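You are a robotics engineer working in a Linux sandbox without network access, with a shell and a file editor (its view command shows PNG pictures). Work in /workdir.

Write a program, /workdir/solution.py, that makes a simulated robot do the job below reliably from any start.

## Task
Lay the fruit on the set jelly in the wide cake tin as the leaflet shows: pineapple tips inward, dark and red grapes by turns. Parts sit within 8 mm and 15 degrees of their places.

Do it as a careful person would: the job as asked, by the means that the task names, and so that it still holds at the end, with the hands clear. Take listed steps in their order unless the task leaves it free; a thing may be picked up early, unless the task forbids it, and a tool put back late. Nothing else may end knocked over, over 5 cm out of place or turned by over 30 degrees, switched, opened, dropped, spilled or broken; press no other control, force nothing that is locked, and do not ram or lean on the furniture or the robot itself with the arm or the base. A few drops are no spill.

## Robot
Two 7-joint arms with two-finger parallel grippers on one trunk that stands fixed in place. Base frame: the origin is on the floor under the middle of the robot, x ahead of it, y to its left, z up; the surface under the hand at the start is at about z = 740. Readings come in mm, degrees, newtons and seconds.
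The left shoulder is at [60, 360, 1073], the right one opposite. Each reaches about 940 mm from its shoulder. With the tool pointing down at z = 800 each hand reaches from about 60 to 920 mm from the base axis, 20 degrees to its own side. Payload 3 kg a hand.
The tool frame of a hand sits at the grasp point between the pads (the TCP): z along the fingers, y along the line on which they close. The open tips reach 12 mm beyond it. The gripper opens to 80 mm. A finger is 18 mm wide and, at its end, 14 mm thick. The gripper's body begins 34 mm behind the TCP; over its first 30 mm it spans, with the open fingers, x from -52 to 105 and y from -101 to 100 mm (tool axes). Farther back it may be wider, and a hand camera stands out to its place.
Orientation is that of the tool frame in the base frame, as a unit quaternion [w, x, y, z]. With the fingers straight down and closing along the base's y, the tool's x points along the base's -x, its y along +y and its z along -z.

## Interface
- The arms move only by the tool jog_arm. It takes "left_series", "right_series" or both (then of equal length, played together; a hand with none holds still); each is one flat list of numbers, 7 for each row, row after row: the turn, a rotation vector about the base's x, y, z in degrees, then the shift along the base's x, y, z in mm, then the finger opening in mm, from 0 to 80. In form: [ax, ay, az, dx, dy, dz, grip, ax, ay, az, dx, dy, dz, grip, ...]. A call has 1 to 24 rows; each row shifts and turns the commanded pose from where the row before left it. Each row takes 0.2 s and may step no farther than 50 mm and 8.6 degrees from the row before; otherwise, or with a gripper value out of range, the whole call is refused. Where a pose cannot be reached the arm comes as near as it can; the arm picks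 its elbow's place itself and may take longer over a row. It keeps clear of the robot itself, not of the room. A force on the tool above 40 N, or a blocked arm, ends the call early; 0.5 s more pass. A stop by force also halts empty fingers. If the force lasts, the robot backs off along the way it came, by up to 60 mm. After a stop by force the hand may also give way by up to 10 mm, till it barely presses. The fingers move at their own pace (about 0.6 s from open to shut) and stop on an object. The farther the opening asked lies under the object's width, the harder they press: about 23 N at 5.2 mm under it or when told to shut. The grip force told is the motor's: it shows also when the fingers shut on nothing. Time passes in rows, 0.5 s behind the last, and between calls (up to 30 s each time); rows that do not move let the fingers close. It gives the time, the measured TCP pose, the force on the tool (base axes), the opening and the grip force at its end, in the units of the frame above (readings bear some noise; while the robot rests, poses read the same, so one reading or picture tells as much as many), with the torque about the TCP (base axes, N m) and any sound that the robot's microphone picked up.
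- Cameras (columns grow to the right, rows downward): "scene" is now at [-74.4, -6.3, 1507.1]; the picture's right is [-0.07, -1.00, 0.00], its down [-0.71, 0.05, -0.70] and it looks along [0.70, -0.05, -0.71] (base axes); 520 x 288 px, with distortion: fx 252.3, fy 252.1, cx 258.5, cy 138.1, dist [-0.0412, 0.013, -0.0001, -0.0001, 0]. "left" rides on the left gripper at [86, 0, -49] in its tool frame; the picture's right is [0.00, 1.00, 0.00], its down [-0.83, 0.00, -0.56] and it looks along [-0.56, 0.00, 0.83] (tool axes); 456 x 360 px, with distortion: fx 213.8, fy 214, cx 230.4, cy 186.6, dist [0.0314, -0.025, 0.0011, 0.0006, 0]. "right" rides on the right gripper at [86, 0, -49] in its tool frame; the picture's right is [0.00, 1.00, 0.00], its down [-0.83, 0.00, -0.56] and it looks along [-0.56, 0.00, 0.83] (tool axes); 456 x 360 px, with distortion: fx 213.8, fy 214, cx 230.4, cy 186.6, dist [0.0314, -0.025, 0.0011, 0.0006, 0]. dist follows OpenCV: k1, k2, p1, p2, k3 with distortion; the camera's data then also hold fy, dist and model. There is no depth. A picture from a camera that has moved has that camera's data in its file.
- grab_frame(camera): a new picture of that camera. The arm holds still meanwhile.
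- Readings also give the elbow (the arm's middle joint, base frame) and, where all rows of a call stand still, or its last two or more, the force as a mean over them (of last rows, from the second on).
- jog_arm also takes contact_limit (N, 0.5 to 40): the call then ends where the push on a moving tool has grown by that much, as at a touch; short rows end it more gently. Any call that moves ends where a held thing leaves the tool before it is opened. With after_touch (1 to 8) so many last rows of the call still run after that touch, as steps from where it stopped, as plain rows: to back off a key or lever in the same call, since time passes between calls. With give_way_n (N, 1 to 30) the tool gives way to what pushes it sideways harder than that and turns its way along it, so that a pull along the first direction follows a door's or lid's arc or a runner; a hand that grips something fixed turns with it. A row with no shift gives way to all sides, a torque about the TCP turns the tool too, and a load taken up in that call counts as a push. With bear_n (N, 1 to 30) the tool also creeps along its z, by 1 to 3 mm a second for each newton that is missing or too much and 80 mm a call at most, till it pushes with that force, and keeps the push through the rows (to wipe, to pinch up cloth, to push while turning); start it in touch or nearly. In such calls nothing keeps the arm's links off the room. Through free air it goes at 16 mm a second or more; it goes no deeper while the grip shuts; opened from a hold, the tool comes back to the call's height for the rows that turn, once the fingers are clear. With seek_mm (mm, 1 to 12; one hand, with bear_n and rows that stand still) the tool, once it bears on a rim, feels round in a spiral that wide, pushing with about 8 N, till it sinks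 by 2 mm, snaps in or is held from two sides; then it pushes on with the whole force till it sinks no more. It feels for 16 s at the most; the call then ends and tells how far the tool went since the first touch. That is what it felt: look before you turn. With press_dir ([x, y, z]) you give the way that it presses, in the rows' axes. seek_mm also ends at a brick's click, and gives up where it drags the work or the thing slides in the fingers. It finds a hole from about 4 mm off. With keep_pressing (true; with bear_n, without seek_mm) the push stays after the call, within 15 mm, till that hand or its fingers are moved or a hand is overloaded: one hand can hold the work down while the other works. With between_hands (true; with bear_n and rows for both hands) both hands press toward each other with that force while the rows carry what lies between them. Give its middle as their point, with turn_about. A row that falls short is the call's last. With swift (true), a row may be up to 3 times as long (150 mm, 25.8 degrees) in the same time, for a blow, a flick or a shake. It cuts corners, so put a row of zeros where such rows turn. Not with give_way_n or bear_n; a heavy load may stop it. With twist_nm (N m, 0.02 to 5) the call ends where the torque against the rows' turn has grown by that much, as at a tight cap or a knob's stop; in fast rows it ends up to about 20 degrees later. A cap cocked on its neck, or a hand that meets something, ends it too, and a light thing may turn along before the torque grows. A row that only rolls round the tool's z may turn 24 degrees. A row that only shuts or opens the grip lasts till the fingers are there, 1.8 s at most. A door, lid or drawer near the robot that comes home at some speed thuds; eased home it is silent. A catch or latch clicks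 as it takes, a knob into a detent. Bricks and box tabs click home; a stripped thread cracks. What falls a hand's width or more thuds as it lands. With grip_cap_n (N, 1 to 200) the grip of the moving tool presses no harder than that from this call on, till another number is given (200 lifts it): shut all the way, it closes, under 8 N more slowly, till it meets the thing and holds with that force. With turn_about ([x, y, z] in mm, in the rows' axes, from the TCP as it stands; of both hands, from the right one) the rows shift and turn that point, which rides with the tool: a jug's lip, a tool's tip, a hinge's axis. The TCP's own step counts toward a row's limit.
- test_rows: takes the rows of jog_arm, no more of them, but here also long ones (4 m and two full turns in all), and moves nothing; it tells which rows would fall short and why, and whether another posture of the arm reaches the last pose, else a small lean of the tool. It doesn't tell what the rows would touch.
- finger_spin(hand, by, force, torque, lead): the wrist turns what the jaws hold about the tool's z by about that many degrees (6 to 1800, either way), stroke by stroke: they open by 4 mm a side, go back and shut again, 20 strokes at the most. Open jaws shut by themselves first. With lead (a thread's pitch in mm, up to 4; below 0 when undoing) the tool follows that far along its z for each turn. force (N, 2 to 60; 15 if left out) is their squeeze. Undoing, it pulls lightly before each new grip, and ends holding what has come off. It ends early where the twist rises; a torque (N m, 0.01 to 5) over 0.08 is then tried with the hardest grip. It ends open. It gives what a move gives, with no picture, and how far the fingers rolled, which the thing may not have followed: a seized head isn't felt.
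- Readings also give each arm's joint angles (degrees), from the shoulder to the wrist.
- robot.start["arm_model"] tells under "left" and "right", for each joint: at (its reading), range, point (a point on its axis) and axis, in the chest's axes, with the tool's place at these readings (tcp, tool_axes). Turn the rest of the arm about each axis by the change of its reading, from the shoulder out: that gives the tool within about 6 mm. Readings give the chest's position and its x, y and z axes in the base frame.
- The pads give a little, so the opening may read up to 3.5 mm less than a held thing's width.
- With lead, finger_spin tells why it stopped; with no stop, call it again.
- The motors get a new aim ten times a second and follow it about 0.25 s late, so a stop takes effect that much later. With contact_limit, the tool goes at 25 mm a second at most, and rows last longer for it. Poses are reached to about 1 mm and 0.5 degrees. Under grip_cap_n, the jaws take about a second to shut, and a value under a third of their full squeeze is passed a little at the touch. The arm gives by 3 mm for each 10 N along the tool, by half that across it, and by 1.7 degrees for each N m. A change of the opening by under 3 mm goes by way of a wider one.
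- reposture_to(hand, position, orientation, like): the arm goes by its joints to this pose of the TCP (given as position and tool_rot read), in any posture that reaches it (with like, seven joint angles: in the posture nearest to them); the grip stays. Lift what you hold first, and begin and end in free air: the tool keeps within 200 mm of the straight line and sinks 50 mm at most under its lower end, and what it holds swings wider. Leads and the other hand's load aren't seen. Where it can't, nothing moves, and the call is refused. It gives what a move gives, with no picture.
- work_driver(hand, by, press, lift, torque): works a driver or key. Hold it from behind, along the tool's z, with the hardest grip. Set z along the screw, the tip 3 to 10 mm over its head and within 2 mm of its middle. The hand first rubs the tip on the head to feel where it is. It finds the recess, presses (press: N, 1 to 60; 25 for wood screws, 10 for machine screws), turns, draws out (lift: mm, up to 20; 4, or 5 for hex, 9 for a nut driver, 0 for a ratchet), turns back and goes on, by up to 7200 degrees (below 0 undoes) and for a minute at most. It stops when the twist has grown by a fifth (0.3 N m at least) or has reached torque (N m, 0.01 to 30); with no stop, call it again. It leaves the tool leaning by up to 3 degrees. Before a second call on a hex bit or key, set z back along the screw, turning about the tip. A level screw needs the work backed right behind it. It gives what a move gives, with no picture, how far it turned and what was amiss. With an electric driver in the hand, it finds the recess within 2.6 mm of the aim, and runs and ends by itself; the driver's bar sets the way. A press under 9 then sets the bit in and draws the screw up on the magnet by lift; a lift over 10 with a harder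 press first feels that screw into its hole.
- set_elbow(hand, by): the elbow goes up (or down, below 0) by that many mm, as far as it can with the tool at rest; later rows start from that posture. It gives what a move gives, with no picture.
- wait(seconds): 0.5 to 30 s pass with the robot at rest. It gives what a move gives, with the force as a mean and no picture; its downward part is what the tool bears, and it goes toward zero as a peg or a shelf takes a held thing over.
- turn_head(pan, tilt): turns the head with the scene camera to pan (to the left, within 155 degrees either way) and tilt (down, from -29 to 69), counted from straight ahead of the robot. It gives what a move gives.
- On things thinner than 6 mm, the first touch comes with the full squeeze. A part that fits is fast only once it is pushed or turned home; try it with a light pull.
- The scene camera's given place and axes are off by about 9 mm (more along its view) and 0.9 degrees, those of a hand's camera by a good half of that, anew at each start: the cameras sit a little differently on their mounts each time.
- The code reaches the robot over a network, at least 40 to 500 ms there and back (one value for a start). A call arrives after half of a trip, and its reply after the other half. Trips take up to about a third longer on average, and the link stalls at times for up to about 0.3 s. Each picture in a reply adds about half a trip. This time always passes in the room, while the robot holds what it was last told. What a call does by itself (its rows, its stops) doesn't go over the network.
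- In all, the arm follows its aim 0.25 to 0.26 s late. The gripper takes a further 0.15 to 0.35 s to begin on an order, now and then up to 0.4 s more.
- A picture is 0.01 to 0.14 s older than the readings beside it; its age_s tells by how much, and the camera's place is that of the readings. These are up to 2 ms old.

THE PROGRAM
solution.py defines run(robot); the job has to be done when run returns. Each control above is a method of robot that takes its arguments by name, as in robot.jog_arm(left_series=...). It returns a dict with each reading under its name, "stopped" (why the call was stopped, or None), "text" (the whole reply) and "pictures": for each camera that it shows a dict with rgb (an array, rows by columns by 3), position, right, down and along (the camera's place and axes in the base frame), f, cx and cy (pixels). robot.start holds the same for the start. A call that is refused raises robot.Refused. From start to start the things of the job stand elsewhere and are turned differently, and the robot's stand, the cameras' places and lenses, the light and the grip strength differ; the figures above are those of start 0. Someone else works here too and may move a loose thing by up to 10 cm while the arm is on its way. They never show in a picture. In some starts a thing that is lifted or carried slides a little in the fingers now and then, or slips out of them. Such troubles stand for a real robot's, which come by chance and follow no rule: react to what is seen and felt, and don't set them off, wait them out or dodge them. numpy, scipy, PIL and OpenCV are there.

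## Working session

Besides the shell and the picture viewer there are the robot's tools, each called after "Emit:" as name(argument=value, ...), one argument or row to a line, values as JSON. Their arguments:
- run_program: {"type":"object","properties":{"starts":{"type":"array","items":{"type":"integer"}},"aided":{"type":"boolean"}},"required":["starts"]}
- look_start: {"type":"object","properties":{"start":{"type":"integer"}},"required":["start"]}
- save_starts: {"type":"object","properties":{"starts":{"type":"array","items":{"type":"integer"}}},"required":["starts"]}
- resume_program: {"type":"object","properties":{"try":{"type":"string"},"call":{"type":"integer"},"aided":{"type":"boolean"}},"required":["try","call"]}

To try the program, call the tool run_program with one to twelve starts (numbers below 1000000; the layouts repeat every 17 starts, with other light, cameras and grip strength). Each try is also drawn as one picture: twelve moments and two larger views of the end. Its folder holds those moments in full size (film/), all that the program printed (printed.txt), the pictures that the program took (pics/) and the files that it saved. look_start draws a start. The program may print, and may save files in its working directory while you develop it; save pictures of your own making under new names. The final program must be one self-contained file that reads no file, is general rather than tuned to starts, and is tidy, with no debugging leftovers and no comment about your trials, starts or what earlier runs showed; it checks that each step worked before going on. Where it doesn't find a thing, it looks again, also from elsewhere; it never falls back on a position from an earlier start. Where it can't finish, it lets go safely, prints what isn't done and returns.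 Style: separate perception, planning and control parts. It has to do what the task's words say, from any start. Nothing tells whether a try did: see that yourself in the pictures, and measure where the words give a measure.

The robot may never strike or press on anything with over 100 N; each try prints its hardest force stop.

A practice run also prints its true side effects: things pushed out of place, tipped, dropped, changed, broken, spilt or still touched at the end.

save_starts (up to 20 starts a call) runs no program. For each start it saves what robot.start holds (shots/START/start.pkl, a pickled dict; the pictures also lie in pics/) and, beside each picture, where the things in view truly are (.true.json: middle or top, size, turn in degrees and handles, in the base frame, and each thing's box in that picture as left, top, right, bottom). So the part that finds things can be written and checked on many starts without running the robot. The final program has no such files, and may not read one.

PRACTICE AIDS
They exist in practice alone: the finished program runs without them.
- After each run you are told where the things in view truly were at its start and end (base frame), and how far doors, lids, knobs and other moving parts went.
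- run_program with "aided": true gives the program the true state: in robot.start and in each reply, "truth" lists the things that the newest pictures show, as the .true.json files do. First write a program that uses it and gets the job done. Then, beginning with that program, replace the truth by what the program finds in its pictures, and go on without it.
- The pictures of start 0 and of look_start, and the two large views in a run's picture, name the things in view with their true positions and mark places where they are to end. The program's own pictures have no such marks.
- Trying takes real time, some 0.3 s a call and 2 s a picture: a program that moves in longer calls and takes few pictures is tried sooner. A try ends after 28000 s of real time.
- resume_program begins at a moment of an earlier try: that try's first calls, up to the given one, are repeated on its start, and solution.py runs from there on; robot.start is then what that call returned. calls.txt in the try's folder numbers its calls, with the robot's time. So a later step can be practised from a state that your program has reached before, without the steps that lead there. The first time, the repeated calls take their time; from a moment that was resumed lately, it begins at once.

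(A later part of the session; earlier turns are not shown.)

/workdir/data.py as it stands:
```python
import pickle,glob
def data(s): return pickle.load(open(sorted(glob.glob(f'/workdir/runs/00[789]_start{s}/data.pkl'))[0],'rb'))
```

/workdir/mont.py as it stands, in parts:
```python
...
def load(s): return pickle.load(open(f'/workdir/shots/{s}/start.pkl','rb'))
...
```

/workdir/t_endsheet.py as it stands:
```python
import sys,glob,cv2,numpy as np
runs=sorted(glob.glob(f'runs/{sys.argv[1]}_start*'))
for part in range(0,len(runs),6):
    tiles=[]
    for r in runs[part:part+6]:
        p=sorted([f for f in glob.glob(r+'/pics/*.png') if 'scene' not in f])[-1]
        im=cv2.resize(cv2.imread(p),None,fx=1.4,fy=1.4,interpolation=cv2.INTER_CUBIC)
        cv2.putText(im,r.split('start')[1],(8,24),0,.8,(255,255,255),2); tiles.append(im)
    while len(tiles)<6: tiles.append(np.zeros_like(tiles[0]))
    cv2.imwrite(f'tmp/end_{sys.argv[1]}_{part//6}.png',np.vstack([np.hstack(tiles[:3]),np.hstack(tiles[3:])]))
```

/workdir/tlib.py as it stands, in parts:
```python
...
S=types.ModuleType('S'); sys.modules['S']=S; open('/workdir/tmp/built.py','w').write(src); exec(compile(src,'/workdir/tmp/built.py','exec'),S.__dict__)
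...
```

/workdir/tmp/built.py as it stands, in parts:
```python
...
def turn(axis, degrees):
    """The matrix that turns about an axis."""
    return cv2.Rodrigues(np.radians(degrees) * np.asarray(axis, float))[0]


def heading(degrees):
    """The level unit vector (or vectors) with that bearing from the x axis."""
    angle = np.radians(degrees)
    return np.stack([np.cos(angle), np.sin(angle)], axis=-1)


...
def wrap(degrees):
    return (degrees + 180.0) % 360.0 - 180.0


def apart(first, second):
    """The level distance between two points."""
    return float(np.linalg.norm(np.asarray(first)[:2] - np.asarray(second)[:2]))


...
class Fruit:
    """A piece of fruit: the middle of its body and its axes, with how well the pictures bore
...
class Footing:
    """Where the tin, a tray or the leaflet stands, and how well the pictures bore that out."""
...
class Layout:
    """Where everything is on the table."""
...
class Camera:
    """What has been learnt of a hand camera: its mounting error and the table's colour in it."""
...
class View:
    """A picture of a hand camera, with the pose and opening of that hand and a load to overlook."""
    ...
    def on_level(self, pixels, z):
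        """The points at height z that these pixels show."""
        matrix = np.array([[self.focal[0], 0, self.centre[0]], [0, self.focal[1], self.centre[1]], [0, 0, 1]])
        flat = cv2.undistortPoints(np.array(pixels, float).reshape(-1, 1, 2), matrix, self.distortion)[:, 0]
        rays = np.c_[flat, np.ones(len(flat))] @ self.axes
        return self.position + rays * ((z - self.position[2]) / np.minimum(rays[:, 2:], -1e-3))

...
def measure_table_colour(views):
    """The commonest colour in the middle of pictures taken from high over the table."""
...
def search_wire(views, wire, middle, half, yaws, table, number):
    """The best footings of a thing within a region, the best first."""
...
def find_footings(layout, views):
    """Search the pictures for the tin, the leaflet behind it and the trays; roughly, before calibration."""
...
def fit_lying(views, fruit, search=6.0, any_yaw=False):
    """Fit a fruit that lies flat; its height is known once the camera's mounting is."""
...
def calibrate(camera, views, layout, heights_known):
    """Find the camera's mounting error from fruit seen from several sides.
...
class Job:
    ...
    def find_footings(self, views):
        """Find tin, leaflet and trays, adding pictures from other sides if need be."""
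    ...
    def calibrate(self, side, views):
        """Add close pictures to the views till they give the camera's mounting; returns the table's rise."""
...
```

View /workdir/tmp/end_031_0.png

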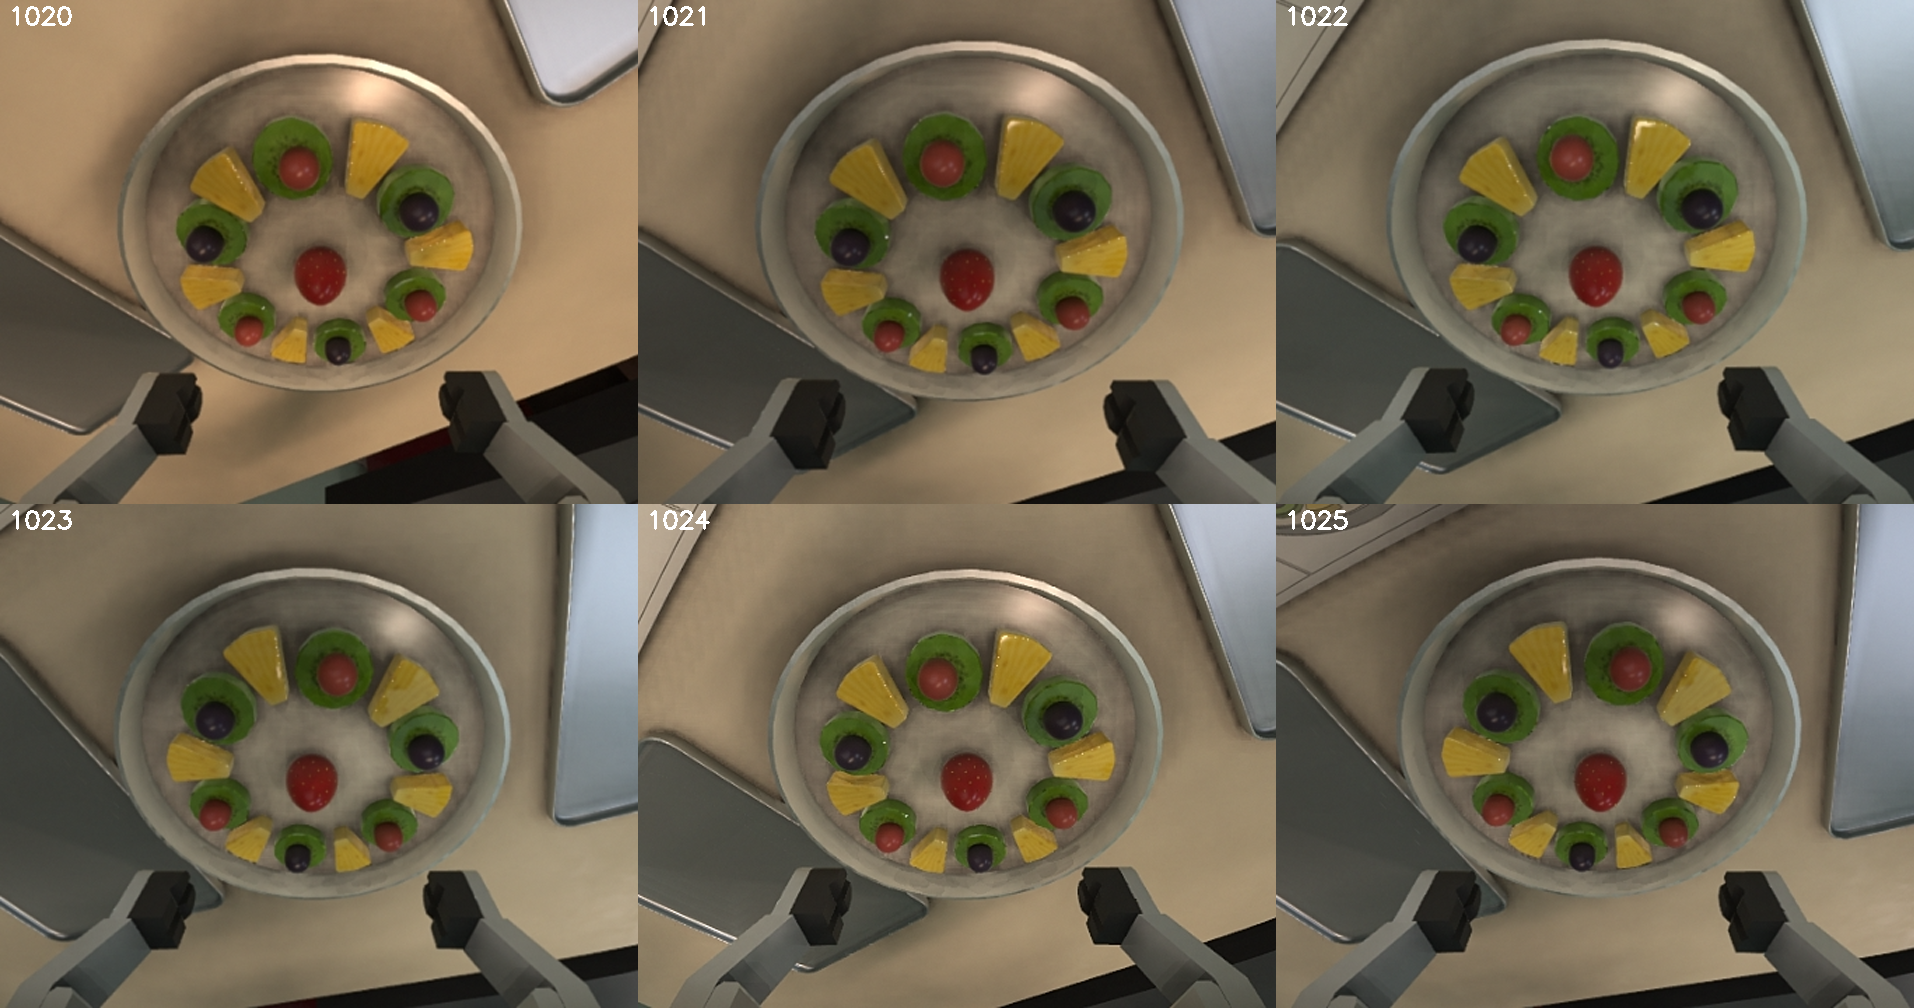

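View /workdir/tmp/end_031_1.png

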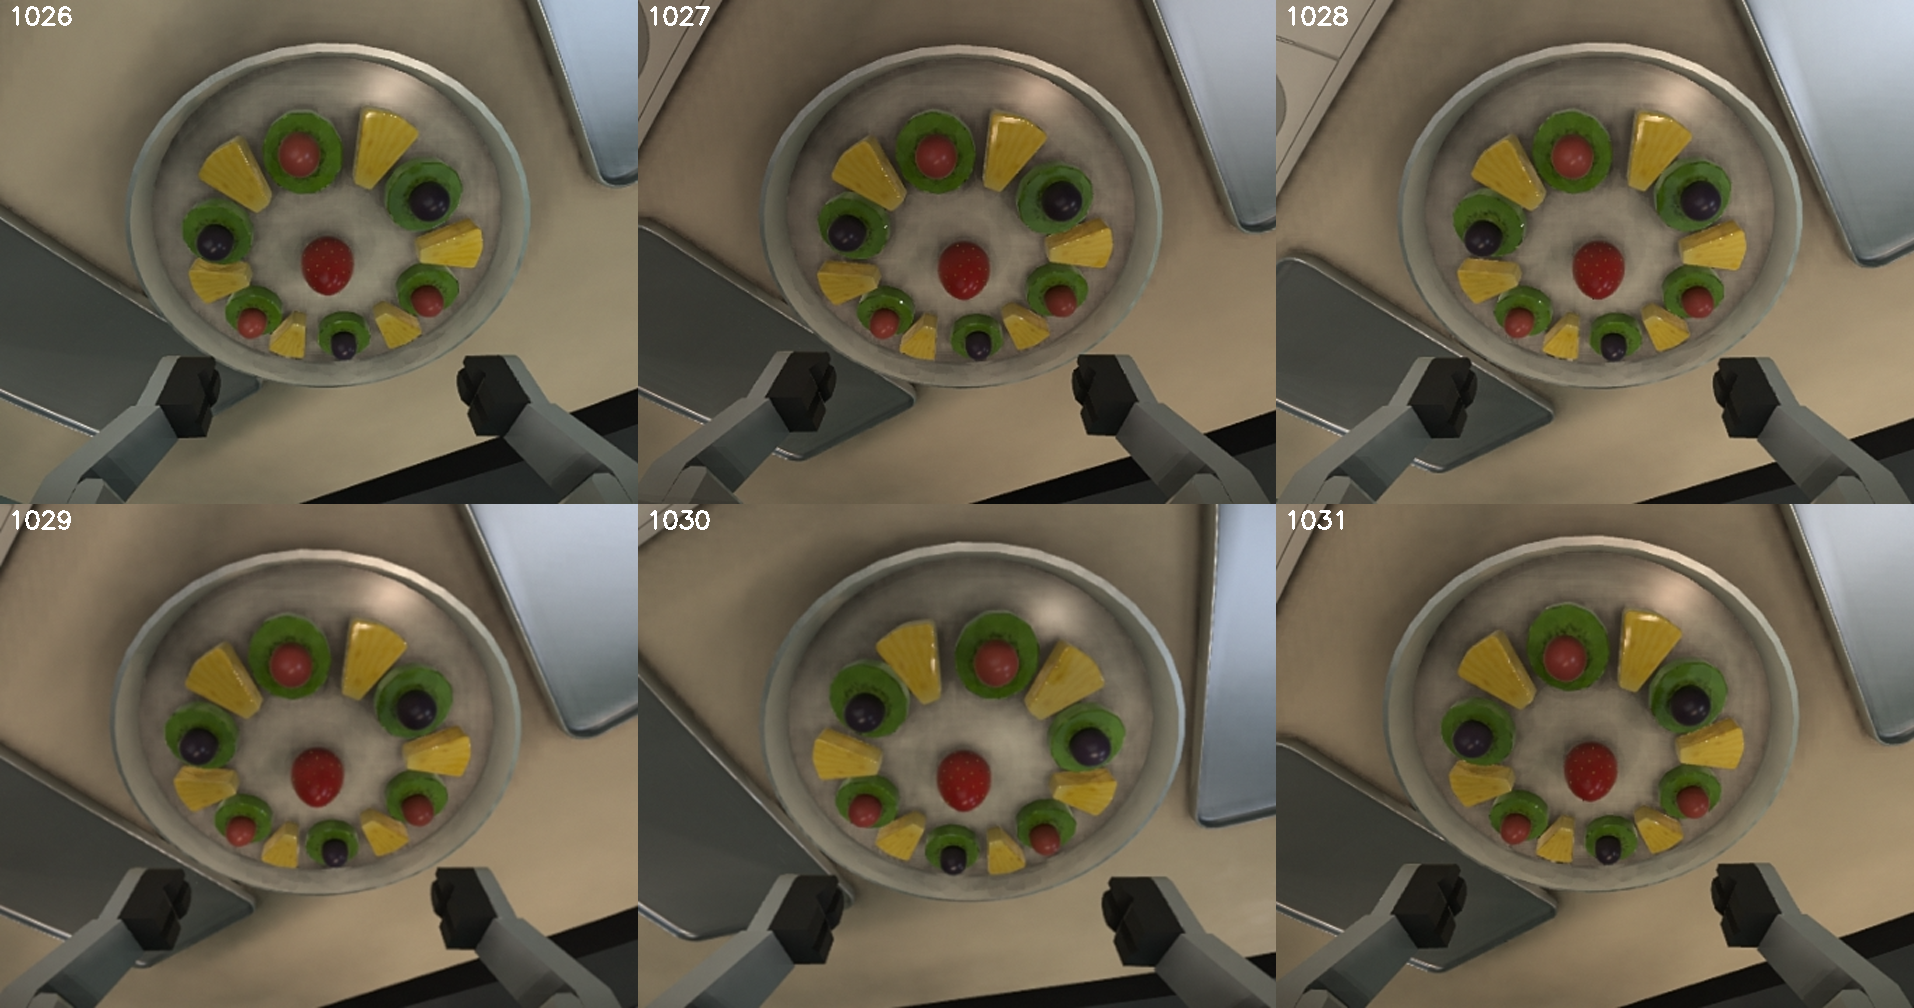

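```bash
cd /workdir; sed -n 760,960p solution.py
```

```text
            for tilt, number in rings for side in np.arange(number) * 360 / number
            for spin in ((0,) if kind.is_round else range(0, 360, 60))]


def laid_flat(layout, fruit):
    """The piece as it would lie flat at its place."""
    height = layout.floor_at(fruit.middle, fruit.kind) + fruit.kind.height / 2
    return Fruit(fruit.kind, np.r_[fruit.middle[:2], height], turn(Z_AXIS, fruit.yaw))


def fit_posture(views, layout, guess):
    """The pose near a guess that fits the pictures best: lying flat, unless another is clearly better."""
    kind, search = guess.kind, 0.5 * guess.kind.radius
    lying = fit_lying(views, laid_flat(layout, guess), search, any_yaw=True)
    shifts, turns = [(axis, 15.0) for axis in np.eye(3)], [(axis, 40.0) for axis in np.eye(3)]
    fits = [fit_fruit(views, Fruit(kind, guess.middle, axes), shifts, turns, search) for axes in postures(kind)]
    fits = [fit_fruit(views, fit, shifts, turns, 3.0) for fit in sorted(fits, key=lambda fit: -fit.support)[:4]]
    best = max((fit for fit in fits if fit.foot > layout.floor_at(fit.middle) - 4),
               key=lambda fit: fit.support, default=lying)
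    if best.support < lying.support + 0.08:
        return lying
    if kind.is_slice and best.tilt > 90:
        best.axes = best.axes * (1, -1, -1)
    flat = laid_flat(layout, best)
    if best.tilt < 11 and abs(best.middle[2] - flat.middle[2]) < 3.5:
        return fit_lying(views, flat, 3.0)
    best.middle = best.middle + Z_AXIS * max(0.0, layout.floor_at(best.middle) - best.foot)
    return best


def densest_spot(views, layout, colour, centre, radius, passed):
    """The point round a centre at which the pictures agree most on unexplained colour, or None."""
    levels = grid(centre[:2], radius, 3.0)
    levels = levels[np.linalg.norm(levels - centre[:2], axis=1) < radius]
    points = np.stack([np.c_[levels, np.full(len(levels), layout.table + z)] for z in range(6, 72, 4)])
    votes, seen = np.zeros((2, *points.shape[:2]))
    for view in views:
        mask = unexplained(view, colour, layout.fruit).astype(np.float32)
        pixels = view.project(points)
        votes += sample(cv2.GaussianBlur(mask, (0, 0), 4 * view.pixels_per_mm(centre)), pixels)
        seen += sample(view.clear, pixels)
    density = votes / np.maximum(seen, 2)
    for spot in passed:
        density[np.linalg.norm(points - spot, axis=-1) < 14] = 0
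    if density.max() < 0.4:
        return None
    peak = points[np.unravel_index(density.argmax(), density.shape)]
    return points[(density > 0.9 * density.max()) & (np.linalg.norm(points - peak, axis=-1) < 16)].mean(axis=0)


def review(layout, views, centre, radius):
    """Settle, from pictures taken from several sides, which pieces lie round a point and how."""
    def views_of(fruit):
        return [view for view in views if view.shows(fruit.points) > 0.5]

    def admit(fit, least_support):
        is_borne = fit.foot < layout.floor_at(fit.middle) + 5 or layout.distance(
            np.vstack([fit.points, fit.middle - Z_AXIS * fit.kind.height / 2]), layout.fruit).min() < 9
        if (fit.support > least_support and is_borne and apart(fit.middle, centre) < radius + 10
                and len(views_of(fit)) > 1 and not any(overlap(fit, other) for other in layout.fruit)):
            layout.fruit.append(replace(fit, is_studied=True))

    known = [fruit for fruit in layout.fruit if apart(fruit.middle, centre) < radius and len(views_of(fruit)) > 1]
    layout.fruit = [fruit for fruit in layout.fruit if fruit not in known]
    for fruit in sorted(known, key=lambda fruit: fruit.foot):
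        fit = fit_lying(views_of(fruit), laid_flat(layout, fruit), search=5.0)
        if fruit.tilt > 1 or fit.support < SURE_FIT or np.linalg.norm(fit.middle - fruit.middle) > 3:
            fit = fit_posture(views_of(fruit), layout, fruit)
        admit(fit, FAINT_FIT if np.linalg.norm(fit.middle - fruit.middle) < 4 else GOOD_FIT)
    for colour in COLOUR_THRESHOLD:
        passed = []
        while len(passed) < 10 and (spot := densest_spot(views, layout, colour, centre, radius, passed)) is not None:
            passed.append(spot)
            guesses = [Fruit(kind, spot) for kind in KINDS if kind.colour == colour]
            fits = [fit_posture(views_of(guess), layout, guess) for guess in guesses if len(views_of(guess)) > 1]
            for fit in sorted(fits, key=lambda fit: -fit.support):
                admit(fit, FAIR_FIT if layout.lacks(fit.kind) else SURE_FIT)


# ---- The cameras' mounting --------------------------------------------------------

def group_sightings(sightings, within):
    """Gather (view, fruit) pairs into one list for each piece of fruit, the best seen first."""
    groups = []
    for view, fruit in sorted(sightings, key=lambda s: -s[1].support * s[0].pixels_per_mm(s[1].middle)):
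        near = [group for group in groups if group[0][1].kind is fruit.kind
                and apart(group[0][1].middle, fruit.middle) < within and all(view is not v for v, _ in group)]
        if near:
            min(near, key=lambda group: apart(group[0][1].middle, fruit.middle)).append((view, fruit))
        else:
            groups.append([(view, fruit)])
    return groups


def calibrate(camera, views, layout, heights_known):
    """Find the camera's mounting error from fruit seen from several sides.

    Returns how far above their supposed height the fruit lie, or None if too little was seen.
    """
    if not heights_known:
        camera.shift, camera.twist, camera.calibrated = np.zeros(3), np.zeros(3), False
    for within in (10.0,) if heights_known else (40.0, 18.0, 10.0):
        for view in views:
            view.remount()
        sightings = [(view, fruit) for view in views for fruit in find_fruit(view, layout, least_support=0.65)
                     if view.shows(fruit.points) > 0.9]
        groups = [group for group in group_sightings(sightings, within) if len(group) >= 2]
        if len({id(view) for group in groups for view, _ in group}) < len(views) - 2:
            return None
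        seen = [(view, index, view.project(fruit.middle))
                for index, group in enumerate(groups) for view, fruit in group]
        by_view = [(view, [index for v, index, _ in seen if v is view], [pixel for v, _, pixel in seen if v is view])
                   for view in views]
        guesses = np.array([np.median([fruit.middle for _, fruit in group], axis=0) for group in groups])

        def misfit(values):
            camera.shift, camera.twist, places = values[:3], values[3:6], values[6:].reshape(-1, 3)
            errors = [camera.shift / 30, camera.twist / 3, (places - guesses)[:, 2] / (2 if heights_known else 30)]
            for view, indices, pixels in by_view:
                view.remount()
                if indices:
                    errors.append((view.project(places[indices]) - pixels).ravel())
            return np.concatenate(errors)

        best = least_squares(misfit, np.r_[camera.shift, camera.twist, guesses.ravel()],
                             loss="soft_l1", f_scale=0.4, max_nfev=40)
        camera.calibrated = True
        pixel_errors = misfit(best.x)[6 + len(groups):]
    if np.percentile(np.abs(pixel_errors), 80) > 1.0:
        return None
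    rises = (best.x[6:].reshape(-1, 3) - guesses)[:, 2]
    return float(np.median(np.repeat(rises, [len(group) - 1 for group in groups])))


# =============================================================================
# Planning
# =============================================================================

SIDES = ("left", "right")
SHOULDERS = {"left": np.array([60.0, 360.0, 1073.0]), "right": np.array([60.0, -360.0, 1073.0])}
UPPER_ARM, FOREARM, FOREARM_KINK = 326.6, 392.8, 12.1
WRIST_BACK, WRIST_ASIDE = 207.0, 88.0     # the wrist's middle, from the TCP
LONGEST_SPAN, LEAST_BEND = 715.0, -28.0   # shoulder to wrist; forearm to tool
ROLL_MIDDLE, ROLL_PLAY = {"left": -45.0, "right": 45.0}, 160.0
EASY_REACH, FULL_REACH = 750.0, 885.0     # from the shoulder: of an upright hand, and of a leaning one
POINTING_DOWN = np.diag([-1.0, 1.0, -1.0])
CAMERA_PLACE, CAMERA_AIM = np.array([86.0, 0.0, -49.0]), np.array([-0.56, 0.0, 0.828])    # in the tool frame

CARRY_HEIGHT = 90.0                       # of the TCP over the table
LEANS, BANKS = (0, 10, -12, 20, 30, 38, 45, 51), (0, -7, 7, -14, 14)
STEEPEST_LAYING = 30                      # the largest lean with which a piece is laid on the cake
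TIP_GAPS = (2.0, 5.0, 8.5)                # fingertips over what the fruit lies on
ASKEW_LEANS, ASKEW_GAPS = (-28, -14, 0, 15, 30, 42, 50), (2.0, 5.0, 8.5, 12.0, 16.0, 24.0)
GRIP_SHIFTS = (0.0, 3.0, 6.0, 9.0, 12.0)  # of the pads, off a piece's middle
GRIP_SPARES, RELEASE_SPARES = (4.0, 7.0, 11.0, 16.0), (4.0, 8.0, 12.0)
AMPLE_ROOM, AMPLE_SLACK = 7.0, 20.0
STOPOVER_COST = 3.0
NEAT, PASSABLE = 0.45, 0.75               # shares of the allowed shift and turn


@dataclass(frozen=True, eq=False)
class Pose:
    """A pose of a hand.  At yaw 0 its camera is on the robot's side; a lean lifts the camera
    and a bank lifts one finger.  The yaw is not wrapped: it tells how the wrist has rolled."""
    position: np.ndarray
    yaw: float = 0.0
    lean: float = 0.0
    bank: float = 0.0

    @property
    def angles(self):
        return np.array([self.yaw, self.lean, self.bank], float)

    @cached_property
    def axes(self):
        return turn(Z_AXIS, self.yaw) @ turn(Y_AXIS, self.lean) @ POINTING_DOWN @ turn(X_AXIS, self.bank)

    def at_height(self, z):
        return replace(self, position=np.r_[self.position[:2], z])

    def toward(self, other, share):
        return Pose(self.position + share * (other.position - self.position),
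                    *(self.angles + share * (other.angles - self.angles)))

    def steps_to(self, other, millimetres, degrees):
        """How many steps of that size lead to the other pose, at the most."""
        yaw, lean, bank = np.abs(other.angles - self.angles)
        return max(np.linalg.norm(other.position - self.position) / millimetres, np.hypot(yaw + bank, lean) / degrees)

    def to_tool(self, fruit):
        return replace(fruit, middle=(fruit.middle - self.position) @ self.axes, axes=self.axes.T @ fruit.axes)

    def to_base(self, held):
        return replace(held, middle=self.axes @ held.middle + self.position, axes=self.axes @ held.axes)


def slant(up):
    """The lean and bank of a hand in whose frame this vector points up."""
    return float(np.degrees(np.arcsin(np.clip(up[0], -1, 1)))), float(np.degrees(np.arctan2(-up[1], -up[2])))
```

```bash
cd /workdir; sed -n 1480,1951p solution.py
```

```text
        for pose in poses:
            turning = Rotation.from_matrix(pose.axes @ axes.T).as_rotvec(degrees=True)
            series += [*turning, *(pose.position - position), self.opening]
            position, axes = pose.position, pose.axes
        return [round(float(number), 3) for number in series]

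    def _jog(self, series, **options):
        """Run rows; returns why they were stopped, or None."""
        for first in range(0, len(series), 7 * MOST_ROWS):
            width = self.width
            reply = self.robot.jog_arm(**{f"{self.side}_series": series[first:first + 7 * MOST_ROWS]}, **options)
            self._read(reply)
            if self.load and (self.width < width - 3 or "left the tool" in str(reply["stopped"])):
                raise self._slip()
            if reply["stopped"]:
                return reply["stopped"]
        return None

    def _slip(self):
        """The fingers have begun to close on their load: where they stop tells what has become of it."""
        self._read(self.robot.wait(seconds=4))
        name = self.load.kind.name
        if self.width > 4:
            return Interrupted(f"the {name} has shifted in the fingers")
        self.load = None
        return Interrupted(f"the {name} has slipped out")

    def can_follow(self, poses):
        """Whether the arm itself finds all of these poses in reach, one after the other."""
        legs = []
        for first, last in zip([self.pose, *poses], poses):
            parts = int(first.steps_to(last, 2000.0, 100.0)) + 1
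            legs += [first.toward(last, (index + 1) / parts) for index in range(parts)]
        try:
            reply = self.robot.test_rows(**{f"{self.side}_series": self._series(legs[:MOST_ROWS])})
        except self.robot.Refused:
            return False
        return "fall short" not in reply["text"]

    def follow(self, poses, opening=None):
        """Go through the poses in free air, easing into and out of the motion."""
        self.opening = self.opening if opening is None else opening
        corners = [self.pose, *poses]
        lengths = [first.steps_to(last, ROW_LENGTH, ROW_TURN) + 1e-6 for first, last in zip(corners, poses)]
        stations = np.r_[0, np.cumsum(lengths)]
        row_count = int(stations[-1] + 2.9)
        speeds = [min(1.0, 0.4 * (row + 1), 0.3 * (row_count - row)) for row in range(row_count)]
        rows = []
        for station in np.cumsum(speeds) / sum(speeds) * stations[-1]:
            leg = min(np.searchsorted(stations, station) - 1, len(poses) - 1)
            rows.append(corners[leg].toward(corners[leg + 1], (station - stations[leg]) / lengths[leg]))
        stopped = self._jog(self._series(rows))
        if stopped or self.pose.steps_to(poses[-1], 12.0, 5.0) > 1:
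            raise Interrupted(stopped or f"the {self.side} hand fell short")

    def settle(self, pose):
        """Go to a pose close by, unless the hand is all but there."""
        for _ in range(2):
            if self.pose.steps_to(pose, 2.5, 2.0) > 1:
                self.follow([pose])

    def lower(self, pose, creep, beyond=0.0):
        """Line up over a pose and go down to it and beyond, creeping over the last part.

        Returns whether something was touched on the way.
        """
        top, end = self.pose.position[2], pose.position[2] - beyond
        creep_from = np.clip(pose.position[2] + creep, end, top - 2)
        heights = np.r_[top - 1, np.linspace(top - 1, creep_from, int((top - creep_from) / ROW_LENGTH) + 2)[1:],
                        np.linspace(creep_from, end, int((creep_from - end) / 1.5) + 2)[1:]]
        return self._jog(self._series([pose.at_height(z) for z in heights]), contact_limit=TOUCH_FORCE) is not None

    def rise(self, z):
        if self.pose.position[2] < z - 2:
            self.follow([self.pose.at_height(z)])

    def set_opening(self, opening):
        """Open the fingers, or with 0 shut them softly on what is between them."""
        self.load, self.opening = None, float(np.clip(opening, 0.0, FULL_OPENING))
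        self._jog(([0.0] * 6 + [self.opening]) * 4, grip_cap_n=GRIP_FORCE)

    @property
    def shoulder_twist(self):
        """How far the upper arm has rolled; it grows as the hand passes close to the shoulder."""
        return abs(self.joints[2])

    def unwind(self):
        """Bring the joints, in free air, back to their plainest posture for the present pose."""
        ahead = azimuth(self.side, self.pose.position)
        plain = [-ahead, -40.0, 0.0, 165.0, 0.0, 55.0, self.pose.yaw - ahead]
        orientation = np.roll(Rotation.from_matrix(self.axes).as_quat(), 1)
        with suppress(self.robot.Refused):
            self._read(self.robot.reposture_to(hand=self.side, position=self.pose.position.tolist(),
                                               orientation=orientation.tolist(), like=plain))

    def look(self):
        picture = self.robot.grab_frame(camera=self.side)["pictures"][self.side]
        return View(picture, self.camera, self.pose.position, self.axes, self.width, self.load)


# =============================================================================
# The job
# =============================================================================

SURVEY_HEIGHT = 290.0                     # of the TCP over the table
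SURVEY_SPOTS = {"left": ((450, 580), (450, 250), (690, 250), (690, 580)),
                "right": ((450, -380), (450, -50), (690, -50), (690, -380))}
PARKED = {"left": Pose(np.array([350.0, 450.0, 1000.0])), "right": Pose(np.array([350.0, -450.0, 1000.0]))}
STUDY_DISTANCE, STUDY_RADIUS, INSPECTION_DISTANCE = 175.0, 70.0, 205.0
MOST_ACTIONS, MOST_STOPOVERS_IN_A_ROW, MOST_MISSES = 130, 4, 3


class CannotFinish(Exception):
    """The job cannot go on."""


class Job:
    def __init__(self, robot):
        self.arms = {side: Arm(robot, side) for side in SIDES}
        self.arm = self.arms["left"]      # the one at work; the other is parked
        self.layout = Layout()
        self.last_views = []
        self.failed_grips = []
        self.stopovers_in_a_row = 0
        self.inspected_with = None        # the kinds that were still to lay at the last inspection

    # ---- Getting about ------------------------------------------------------------

    def use(self, side):
        """Change to the arm of that side, with the other one out of its way."""
        if side != self.arm.side:
            self.park()
            self.arm = self.arms[side]

    def park(self):
        self.arm.rise(self.layout.table + CARRY_HEIGHT)
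        self.travel(PARKED[self.arm.side])
        if self.arm.shoulder_twist > 20:
            self.arm.unwind()

    def travel(self, goal, opening=None):
        arm = self.arm
        way = route(self.layout, arm.side, arm.pose, goal)
        if way is None:
            raise Interrupted(f"there is no clear way for the {arm.side} hand")
        if arm.pose.steps_to(goal, 2.5, 2.0) > 1 or opening not in (None, arm.opening):
            arm.follow(way, opening)

    def can_visit(self, *stops):
        poses = visit(self.layout, self.arm.side, self.arm.pose, stops)
        return poses is not None and self.arm.can_follow(poses)

    def look_from(self, poses):
        """A picture from the first of these poses that the hand can get to, or None."""
        arm = self.arm
        arm.rise(self.layout.table + CARRY_HEIGHT)
        for pose in islice(poses, 12):
            way = route(self.layout, arm.side, arm.pose, pose)
            if way and arm.can_follow(way):
                arm.follow(way, None if arm.load else FULL_OPENING)
                return arm.look()
        return None

    # ---- Finding things -----------------------------------------------------------

    def sweep(self, side, yaw=0.0):
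        """Pictures of one half of the table from high above."""
        self.use(side)
        views = [self.look_from([rolled(side, np.r_[spot, self.layout.table + SURVEY_HEIGHT], yaw)])
                 for spot in SURVEY_SPOTS[side]]
        return [view for view in views if view]

    def survey(self):
        """Find all things, and how each camera sits on its hand."""
        layout = self.layout
        self.use("right")
        views = {side: self.sweep(side) for side in SIDES}
        for side in SIDES:
            self.arms[side].camera.table_colour = measure_table_colour(views[side])
        self.find_footings(views)
        layout.table += np.mean([self.calibrate(side, views[side]) for side in reversed(SIDES)])
        for side in SIDES:
            calibrate(self.arms[side].camera, views[side], layout, heights_known=True)
        self.find_footings(views)
        gather_fruit(layout, views["left"] + views["right"])
        layout.mark_work_area()

    def find_footings(self, views):
        """Find tin, leaflet and trays, adding pictures from other sides if need be."""
        for further_yaw in (90.0, -90.0, None):
            find_footings(self.layout, views["left"] + views["right"])
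            if self.layout.tin and self.layout.leaflet:
                return
            for side in SIDES if further_yaw else ():
                views[side] += self.sweep(side, further_yaw)
        raise CannotFinish("the tin or the leaflet was not found")

    def calibrate(self, side, views):
        """Add close pictures to the views till they give the camera's mounting; returns the table's rise."""
        self.use(side)
        sightings = [(view, fruit) for view in views for fruit in find_fruit(view, self.layout)]
        fruit = [group[0][1] for group in group_sightings(sightings, 26.0)]
        for poses in islice(calibration_poses(self.layout, side, fruit), 3):
            close_views = [view for view in (self.look_from([pose]) for pose in poses) if view]
            rise = calibrate(self.arm.camera, views + close_views, self.layout, heights_known=False)
            if rise is not None:
                views += close_views
                return rise
        raise CannotFinish(f"the {side} camera could not be calibrated")

    def circle(self, point, distance):
        """Pictures of a point from three sides."""
        reaches = {side: apart(point, SHOULDERS[side]) for side in SIDES}
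        if not self.arm.load and reaches[self.arm.side] > EASY_REACH - 80:
            self.use(min(SIDES, key=reaches.get))
        self.last_views = views = []
        for _ in range(3):
            view = self.look_from(viewpoints(self.layout, self.arm.side, self.arm.pose.yaw, point, distance, views))
            views += [view] if view else []
        return views

    def study(self, point):
        """Settle which pieces lie round a point, and how."""
        layout = self.layout
        point = np.r_[point[:2], layout.floor_at(point) + 8]
        views = self.circle(point, STUDY_DISTANCE)
        if apart(point, layout.tin.middle) < TIN_OUTER + 30 or has_moved(views, TIN_WIRE, layout.tin, layout.table):
            self.inspected_with = None
        refit_trays(layout, views)
        review(layout, views, point, STUDY_RADIUS)

    def find_tin(self):
        """Measure the tin from close by, wherever it has gone; returns the pictures."""
        layout = self.layout
        for _ in range(4):
            views = self.circle(np.r_[layout.tin.middle, layout.table + JELLY_HEIGHT], INSPECTION_DISTANCE)
            tin = follow_footing(views, TIN_WIRE, layout.tin, layout.table)
            is_close = tin is not None and apart(tin.middle, layout.tin.middle) < 4
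            tin = tin or follow_footing(self.sweep(self.arm.side), TIN_WIRE, layout.tin, layout.table)
            if tin and not is_close:
                layout.fruit = [fruit for fruit in layout.fruit if not layout.in_tin(fruit.middle)]
            layout.tin = tin or layout.tin
            if is_close:
                return views
        raise CannotFinish("the tin was not found again")

    def inspect_tin(self):
        """Settle where the tin stands and what lies in it."""
        layout = self.layout
        review(layout, self.find_tin(), np.r_[layout.tin.middle, layout.table + JELLY_HEIGHT], TIN_OUTER)
        layout.pattern_angle = best_pattern_angle(layout)
        self.inspected_with = list(open_counts(layout))

    def search(self, kind):
        """Follow up each patch of a missing piece's colour, in the last pictures and then all over the table."""
        layout, tried = self.layout, []
        sweeps = (self.sweep(side, yaw) for yaw, side in product((0.0, 90.0, -90.0, 180.0), SIDES))
        for views in chain([self.last_views], sweeps):
            for spot in [spot for view in views for spot in leads(view, layout, kind)]:
                if all(apart(spot, other) > 30 for other in tried):
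                    tried.append(spot)
                    self.study(spot)
                    if not layout.lacks(kind):
                        return
        raise CannotFinish(f"a {kind.name} was not found")

    # ---- Choosing a move ------------------------------------------------------------

    def choose_move(self, pieces, places, ways, sides=SIDES):
        """The best grip and release that the arm confirms it can reach, or None."""
        for least_room in (0.5, -3.0):
            hands = {side: (self.arms[side].pose.yaw, 0.5 * (side != self.arm.side)) for side in sides}
            untried = (move for move in moves(self.layout, hands, pieces, places, ways, least_room)
                       if not any(move[0].resembles(grip) for grip in self.failed_grips))
            for grip, options in islice(untried, 40):
                self.use(grip.side)
                if self.can_visit(grip.pose):
                    release = next((option for option in options if self.can_visit(grip.pose, option.pose)), None)
                    if release:
                        return grip, release
        return None

    def choose_grip(self, pieces, places, ways):
        """A grip on one of these pieces of a kind.

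        If none can be got at, or the fingers keep missing, it is a grip on a piece that is in the way.
        """
        misses = sum(apart(grip.fruit.middle, pieces[0].middle) < 30 for grip in self.failed_grips)
        directly = [(pieces, ways)]
        making_room = [([other], [True]) for other in neighbours(self.layout, pieces[0])]
        for candidates, allowed in directly + making_room if misses < MOST_MISSES else making_room + directly:
            if move := self.choose_move(candidates, places, allowed):
                if candidates is not pieces:
                    self.failed_grips.clear()
                return move[0]
        if not self.failed_grips:
            raise CannotFinish(f"no way was found to move a {pieces[0].kind.name}")
        self.failed_grips.clear()
        return self.choose_grip(pieces, places, ways)

    def move_one(self, pieces, is_due):
        """Lay one of these pieces of a kind if they are due, or else bring it to a better spot."""
        layout, kind = self.layout, pieces[0].kind
        places = sort_out(layout, kind)[0] or leaflet_places(layout, kind)
        may_stop_over = self.stopovers_in_a_row < MOST_STOPOVERS_IN_A_ROW or not is_due
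        ways = [False] * is_due + [True] * may_stop_over
        grip = self.choose_grip(pieces, places, ways)
        grip, release = self.approach(grip, places, ways if grip.fruit in pieces else [True])
        self.stopovers_in_a_row = (self.stopovers_in_a_row + layout.lies_flat(grip.fruit)) * grip.for_stopover
        piece = self.carry(grip, release)
        for _ in range(2):
            if release.place.is_stopover or release.place.misfit(piece) <= NEAT:
                break
            touch_up = self.choose_move([piece], [release.place], [False], [self.arm.side])
            if touch_up is None:
                break
            piece = self.carry(*touch_up)

    # ---- Taking and laying a piece ----------------------------------------------------

    def approach(self, grip, places, ways):
        """Bring the hand over a piece, and settle grip and release by a close look."""
        layout, arm, fruit = self.layout, self.arm, grip.fruit
        self.travel(hover(layout, grip.pose), grip.opening)
        view = arm.look()
        if not confirm(view, layout, fruit) and not fruit.is_studied:
            raise Interrupted(f"the {fruit.kind.name} does not show as expected")
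        for other in layout.besides(fruit):
            if apart(other.middle, fruit.middle) < 90:
                confirm(view, layout, other)
        move = self.choose_move([fruit], places, ways, [arm.side])
        if move is None:
            self.failed_grips.append(grip)
            raise Interrupted(f"no grip is left on the {fruit.kind.name}")
        return move

    def carry(self, grip, release):
        """Move a piece; returns it as it then lies."""
        was_askew = not self.layout.lies_flat(grip.fruit)
        self.take(grip)
        return self.deliver(release, was_askew)

    def take(self, grip):
        """Grip the piece and lift it."""
        layout, arm = self.layout, self.arm
        self.travel(hover(layout, grip.pose), grip.opening)
        arm.settle(hover(layout, grip.pose))
        if abs(arm.width - grip.opening) > 1.5:
            arm.set_opening(grip.opening)
        self.failed_grips.append(grip)
        if arm.lower(grip.pose, creep=4):
            if arm.pose.position[2] > grip.pose.position[2] + 2.5:
                raise Interrupted("the fingers met something on their way down")
            arm.rise(arm.pose.position[2] + 2.1)
        arm.set_opening(0.0)
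        if not 0.6 < arm.width / width_in_grip(grip.held) < 1.25:
            raise Interrupted(f"the fingers did not get the {grip.held.kind.name}")
        arm.load, layout.fruit = grip.held, layout.besides(grip.fruit)
        arm.rise(layout.table + CARRY_HEIGHT)
        self.failed_grips.pop()

    def deliver(self, release, was_askew):
        """Carry the load over its place, lay it down and see how it lies; returns the piece."""
        layout, arm, place = self.layout, self.arm, release.place
        self.travel(hover(layout, release.pose))
        if not place.is_stopover and has_moved([arm.look()], TIN_WIRE, layout.tin, layout.table):
            before = layout.tin.middle
            self.inspect_tin()
            if apart(before, layout.tin.middle) > 2:
                raise Interrupted("the tin has been moved")
            self.travel(hover(layout, release.pose))
        piece = self.set_down(release)
        layout.fruit.append(piece)
        arm.rise(layout.table + CARRY_HEIGHT)
        view = arm.look()
        if not place.is_stopover and has_moved([view], TIN_WIRE, layout.tin, layout.table):
            self.inspected_with = None
            raise Interrupted("the tin may have been moved")
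        if was_askew or not confirm(view, layout, piece):
            raise Interrupted(f"it is not sure how the {piece.kind.name} lies")
        return piece

    def set_down(self, release):
        """Lower the load till it touches, and let go."""
        layout, arm, pose, place = self.layout, self.arm, release.pose, release.place
        arm.settle(hover(layout, pose))
        leeway = 16 if place.is_stopover else 9
        if not arm.lower(pose, creep=leeway - 2, beyond=7) or arm.pose.position[2] > pose.position[2] + leeway:
            raise Interrupted(f"the {place.kind.name} did not come down on its place")
        piece = laid_flat(layout, arm.pose.to_base(arm.load))
        arm.set_opening(release.opening)
        return piece

    def put_aside(self):
        """Leave the load on a free spot, from where it can be taken anew."""
        layout, arm = self.layout, self.arm
        spots = stopovers(layout, arm.side, arm.pose.to_base(arm.load), leaflet_places(layout, arm.load.kind)[0])
        options = releases(layout, arm.side, arm.pose.yaw, arm.load, spots, layout.fruit, 0.5)
        release = next((option for option in islice(options, 20) if self.can_visit(option.pose)), None)
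        if release is None:
            raise CannotFinish(f"there is no room to put the {arm.load.kind.name} down")
        self.deliver(release, was_askew=True)

    def get_clear(self):
        """Lift the hand; fingers that are shut on anything but a load open first."""
        arm = self.arm
        if arm.opening == 0 and not arm.load:
            arm.set_opening(arm.width + 8)
        arm.rise(self.layout.table + CARRY_HEIGHT)

    # ---- The steps of the leaflet -------------------------------------------------------

    def act(self):
        """Do the next thing that the state of the table calls for; returns False when nothing is left."""
        layout = self.layout
        to_lay, lost = list(open_counts(layout)), [kind for kind in KINDS if layout.lacks(kind)]
        loose = [fruit for fruit in strays(layout) if not is_pinned(layout, fruit)]
        if self.arm.shoulder_twist > 90 and not self.arm.load:
            self.park()
        if to_lay != self.inspected_with:
            self.inspect_tin()
        elif self.arm.load:
            self.put_aside()
        elif loose:
            stray = max(loose, key=lambda fruit: fruit.top - fruit.kind.height)
            self.move_one([stray], is_due=to_lay[:1] == [stray.kind])
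        elif lost:
            self.search(lost[0])
        elif to_lay:
            self.move_one(sort_out(layout, to_lay[0])[1], is_due=True)
        else:
            return False
        return True

    def lay_fruit(self):
        trouble_spot = None
        for _ in range(MOST_ACTIONS):
            try:
                if trouble_spot is not None:
                    self.get_clear()
                    self.study(trouble_spot)
                    trouble_spot = None
                elif not self.act():
                    return
            except Interrupted as reason:
                print(f"Looking again: {reason}.")
                trouble_spot = self.arm.pose.position if trouble_spot is None else trouble_spot
        raise CannotFinish("too many tries were needed")

    def withdraw(self):
        """End with the hands empty and clear of the table."""
        for _ in range(4):
            with suppress(Interrupted, CannotFinish):
                self.get_clear()
                if self.arm.load:
                    self.put_aside()
                self.park()
                return


def run(robot):
    job = Job(robot)
    try:
        job.survey()
        job.lay_fruit()
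        print("The fruit lies in the tin as the leaflet shows.")
    except (CannotFinish, Interrupted, robot.Refused) as reason:
        left_over = open_counts(job.layout) if job.layout.tin else NEEDED
        listed = ", ".join(f"{number} x {kind.name}" for kind, number in left_over.items())
        print(f"Not finished: {reason}. Still to lay: {listed or 'nothing'}.")
    finally:
        job.withdraw()
```

```bash
cd /workdir; cat > t_endmeasure.py <<'EOF'
"""Measure all 19 pieces against their places from a try's last three hand pictures."""
import sys,glob,json,cv2,numpy as np
from multiprocessing import Pool
from tlib import S
CAM=np.array([[0,1,0],[-0.828,0,-0.56],[-0.56,0,0.828]]); CAM/=np.linalg.norm(CAM,axis=1,keepdims=True)
def view(f,cam):
    p=json.load(open(f[:-3]+'json')); p['rgb']=cv2.imread(f)[...,::-1].copy()
    A=np.array([p['right'],p['down'],p['along']]); R=A.T@CAM
    u,_,vt=np.linalg.svd(R); R=u@vt
    return S.View(p,cam,np.array(p['position'])-R@S.CAMERA_PLACE,R,80.)
def measure(r):
    pics=sorted([f for f in glob.glob(r+'/pics/*.png') if 'scene' not in f and '/000_' not in f],key=lambda f:int(f.split('/')[-1].split('_')[0]))
    side=pics[-1].split('_')[-1][:-4]; own=[f for f in pics if side in f]
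    cam=S.Camera(); survey=[view(f,cam) for f in own[:8]]; cam.table_colour=S.measure_table_colour(survey[:4])
    lay=S.Layout(); S.find_footings(lay,survey[:4])
    if lay.tin is None: lay.tin=S.Footing(np.array([5000.,0]))
    ok=S.calibrate(cam,survey,lay,False)
    if ok is None:
        survey=[view(f,cam) for f in own[:9]]; ok=S.calibrate(cam,survey,lay,False)
    lay.table+=ok or 0; S.calibrate(cam,survey,lay,True)
    last=[view(f,cam) for f in pics[-3:]]
    aim=np.mean([v.on_level(v.centre,756)[0] for v in last],0)
    tin=S.search_wire(last,S.TIN_WIRE,aim[:2],60,(0.,),lay.table,2)[0]
    rows=[]
    for kind,rad,bs in S.LEAFLET_STEPS:
        for b in bs:
            xy=tin.middle+rad*S.heading(b-90); z=lay.table+16+(12 if kind in S.GRAPES else 0)+kind.height/2
            fit=S.fit_lying(last,S.Fruit(kind,np.r_[xy,z],S.turn(S.Z_AXIS,b-90)),8.)
            rows.append((kind.name,S.apart(fit.middle,xy),abs(S.wrap(fit.yaw-(b-90))) if not kind.is_round else 0,fit.support))
    def worst(n,i): return max(x[i] for x in rows if x[0].startswith(n))
    return (f"{r[-4:]} cal={'ok' if ok is not None else 'NO'} table={lay.table:.1f} tin={tin.middle.round(1)} s={tin.support:.2f} | straw {worst('straw',1):.1f} wedge {worst('pine',1):.1f}/{worst('pine',2):.1f}deg "
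            f"kiwi {worst('kiwi',1):.1f} dark {worst('dark',1):.1f} red {worst('red',1):.1f} | least support {min(x[3] for x in rows):.2f}")
if __name__=='__main__':
    with Pool(4) as p:
        for line in p.imap(measure,sorted(glob.glob(f'runs/{sys.argv[1]}_start*'))): print(line,flush=True)
EOF
nproc; OMP_NUM_THREADS=1 timeout 550 python3 t_endmeasure.py 031
```

```text
2
1020 cal=ok table=740.1 tin=[634.8 101.1] s=0.28 | straw 0.2 wedge 4.6/2.1deg kiwi 3.8 dark 1.2 red 3.1 | least support 0.71
1021 cal=ok table=739.8 tin=[634.5 150.1] s=0.28 | straw 0.5 wedge 1.7/2.8deg kiwi 2.5 dark 1.5 red 1.8 | least support 0.72
1022 cal=ok table=739.0 tin=[652.4 103.5] s=0.28 | straw 1.8 wedge 2.4/1.3deg kiwi 4.3 dark 2.3 red 1.4 | least support 0.71
1023 cal=ok table=739.8 tin=[648.8 310.3] s=0.29 | straw 1.3 wedge 1.7/2.1deg kiwi 2.5 dark 1.3 red 1.3 | least support 0.73
1024 cal=ok table=739.8 tin=[641.2 162. ] s=0.27 | straw 1.9 wedge 2.9/2.5deg kiwi 2.7 dark 0.9 red 1.7 | least support 0.73
1025 cal=ok table=739.6 tin=[664.2 205.1] s=0.25 | straw 2.5 wedge 3.2/2.4deg kiwi 2.1 dark 2.7 red 2.6 | least support 0.65
1026 cal=ok table=739.4 tin=[603.2  57.5] s=0.28 | straw 2.4 wedge 3.3/2.2deg kiwi 3.4 dark 2.9 red 2.5 | least support 0.71
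1027 cal=ok table=740.1 tin=[636.6  51.8] s=0.25 | straw 3.0 wedge 2.8/3.0deg kiwi 3.0 dark 3.1 red 1.7 | least support 0.70
1028 cal=ok table=740.3 tin=[657.6  84.5] s=0.28 | straw 0.8 wedge 2.7/2.3deg kiwi 3.0 dark 1.6 red 2.0 | least support 0.71
1029 cal=ok table=740.1 tin=[625.1  86. ] s=0.28 | straw 0.6 wedge 2.0/3.4deg kiwi 1.8 dark 1.3 red 1.1 | least support 0.73
1030 cal=ok table=740.4 tin=[644.9 193.9] s=0.28 | straw 3.2 wedge 3.5/1.1deg kiwi 1.9 dark 1.8 red 3.4 | least support 0.69
1031 cal=ok table=739.3 tin=[650.5 101.8] s=0.28 | straw 1.4 wedge 2.5/3.5deg kiwi 1.9 dark 2.8 red 1.7 | least support 0.67
```

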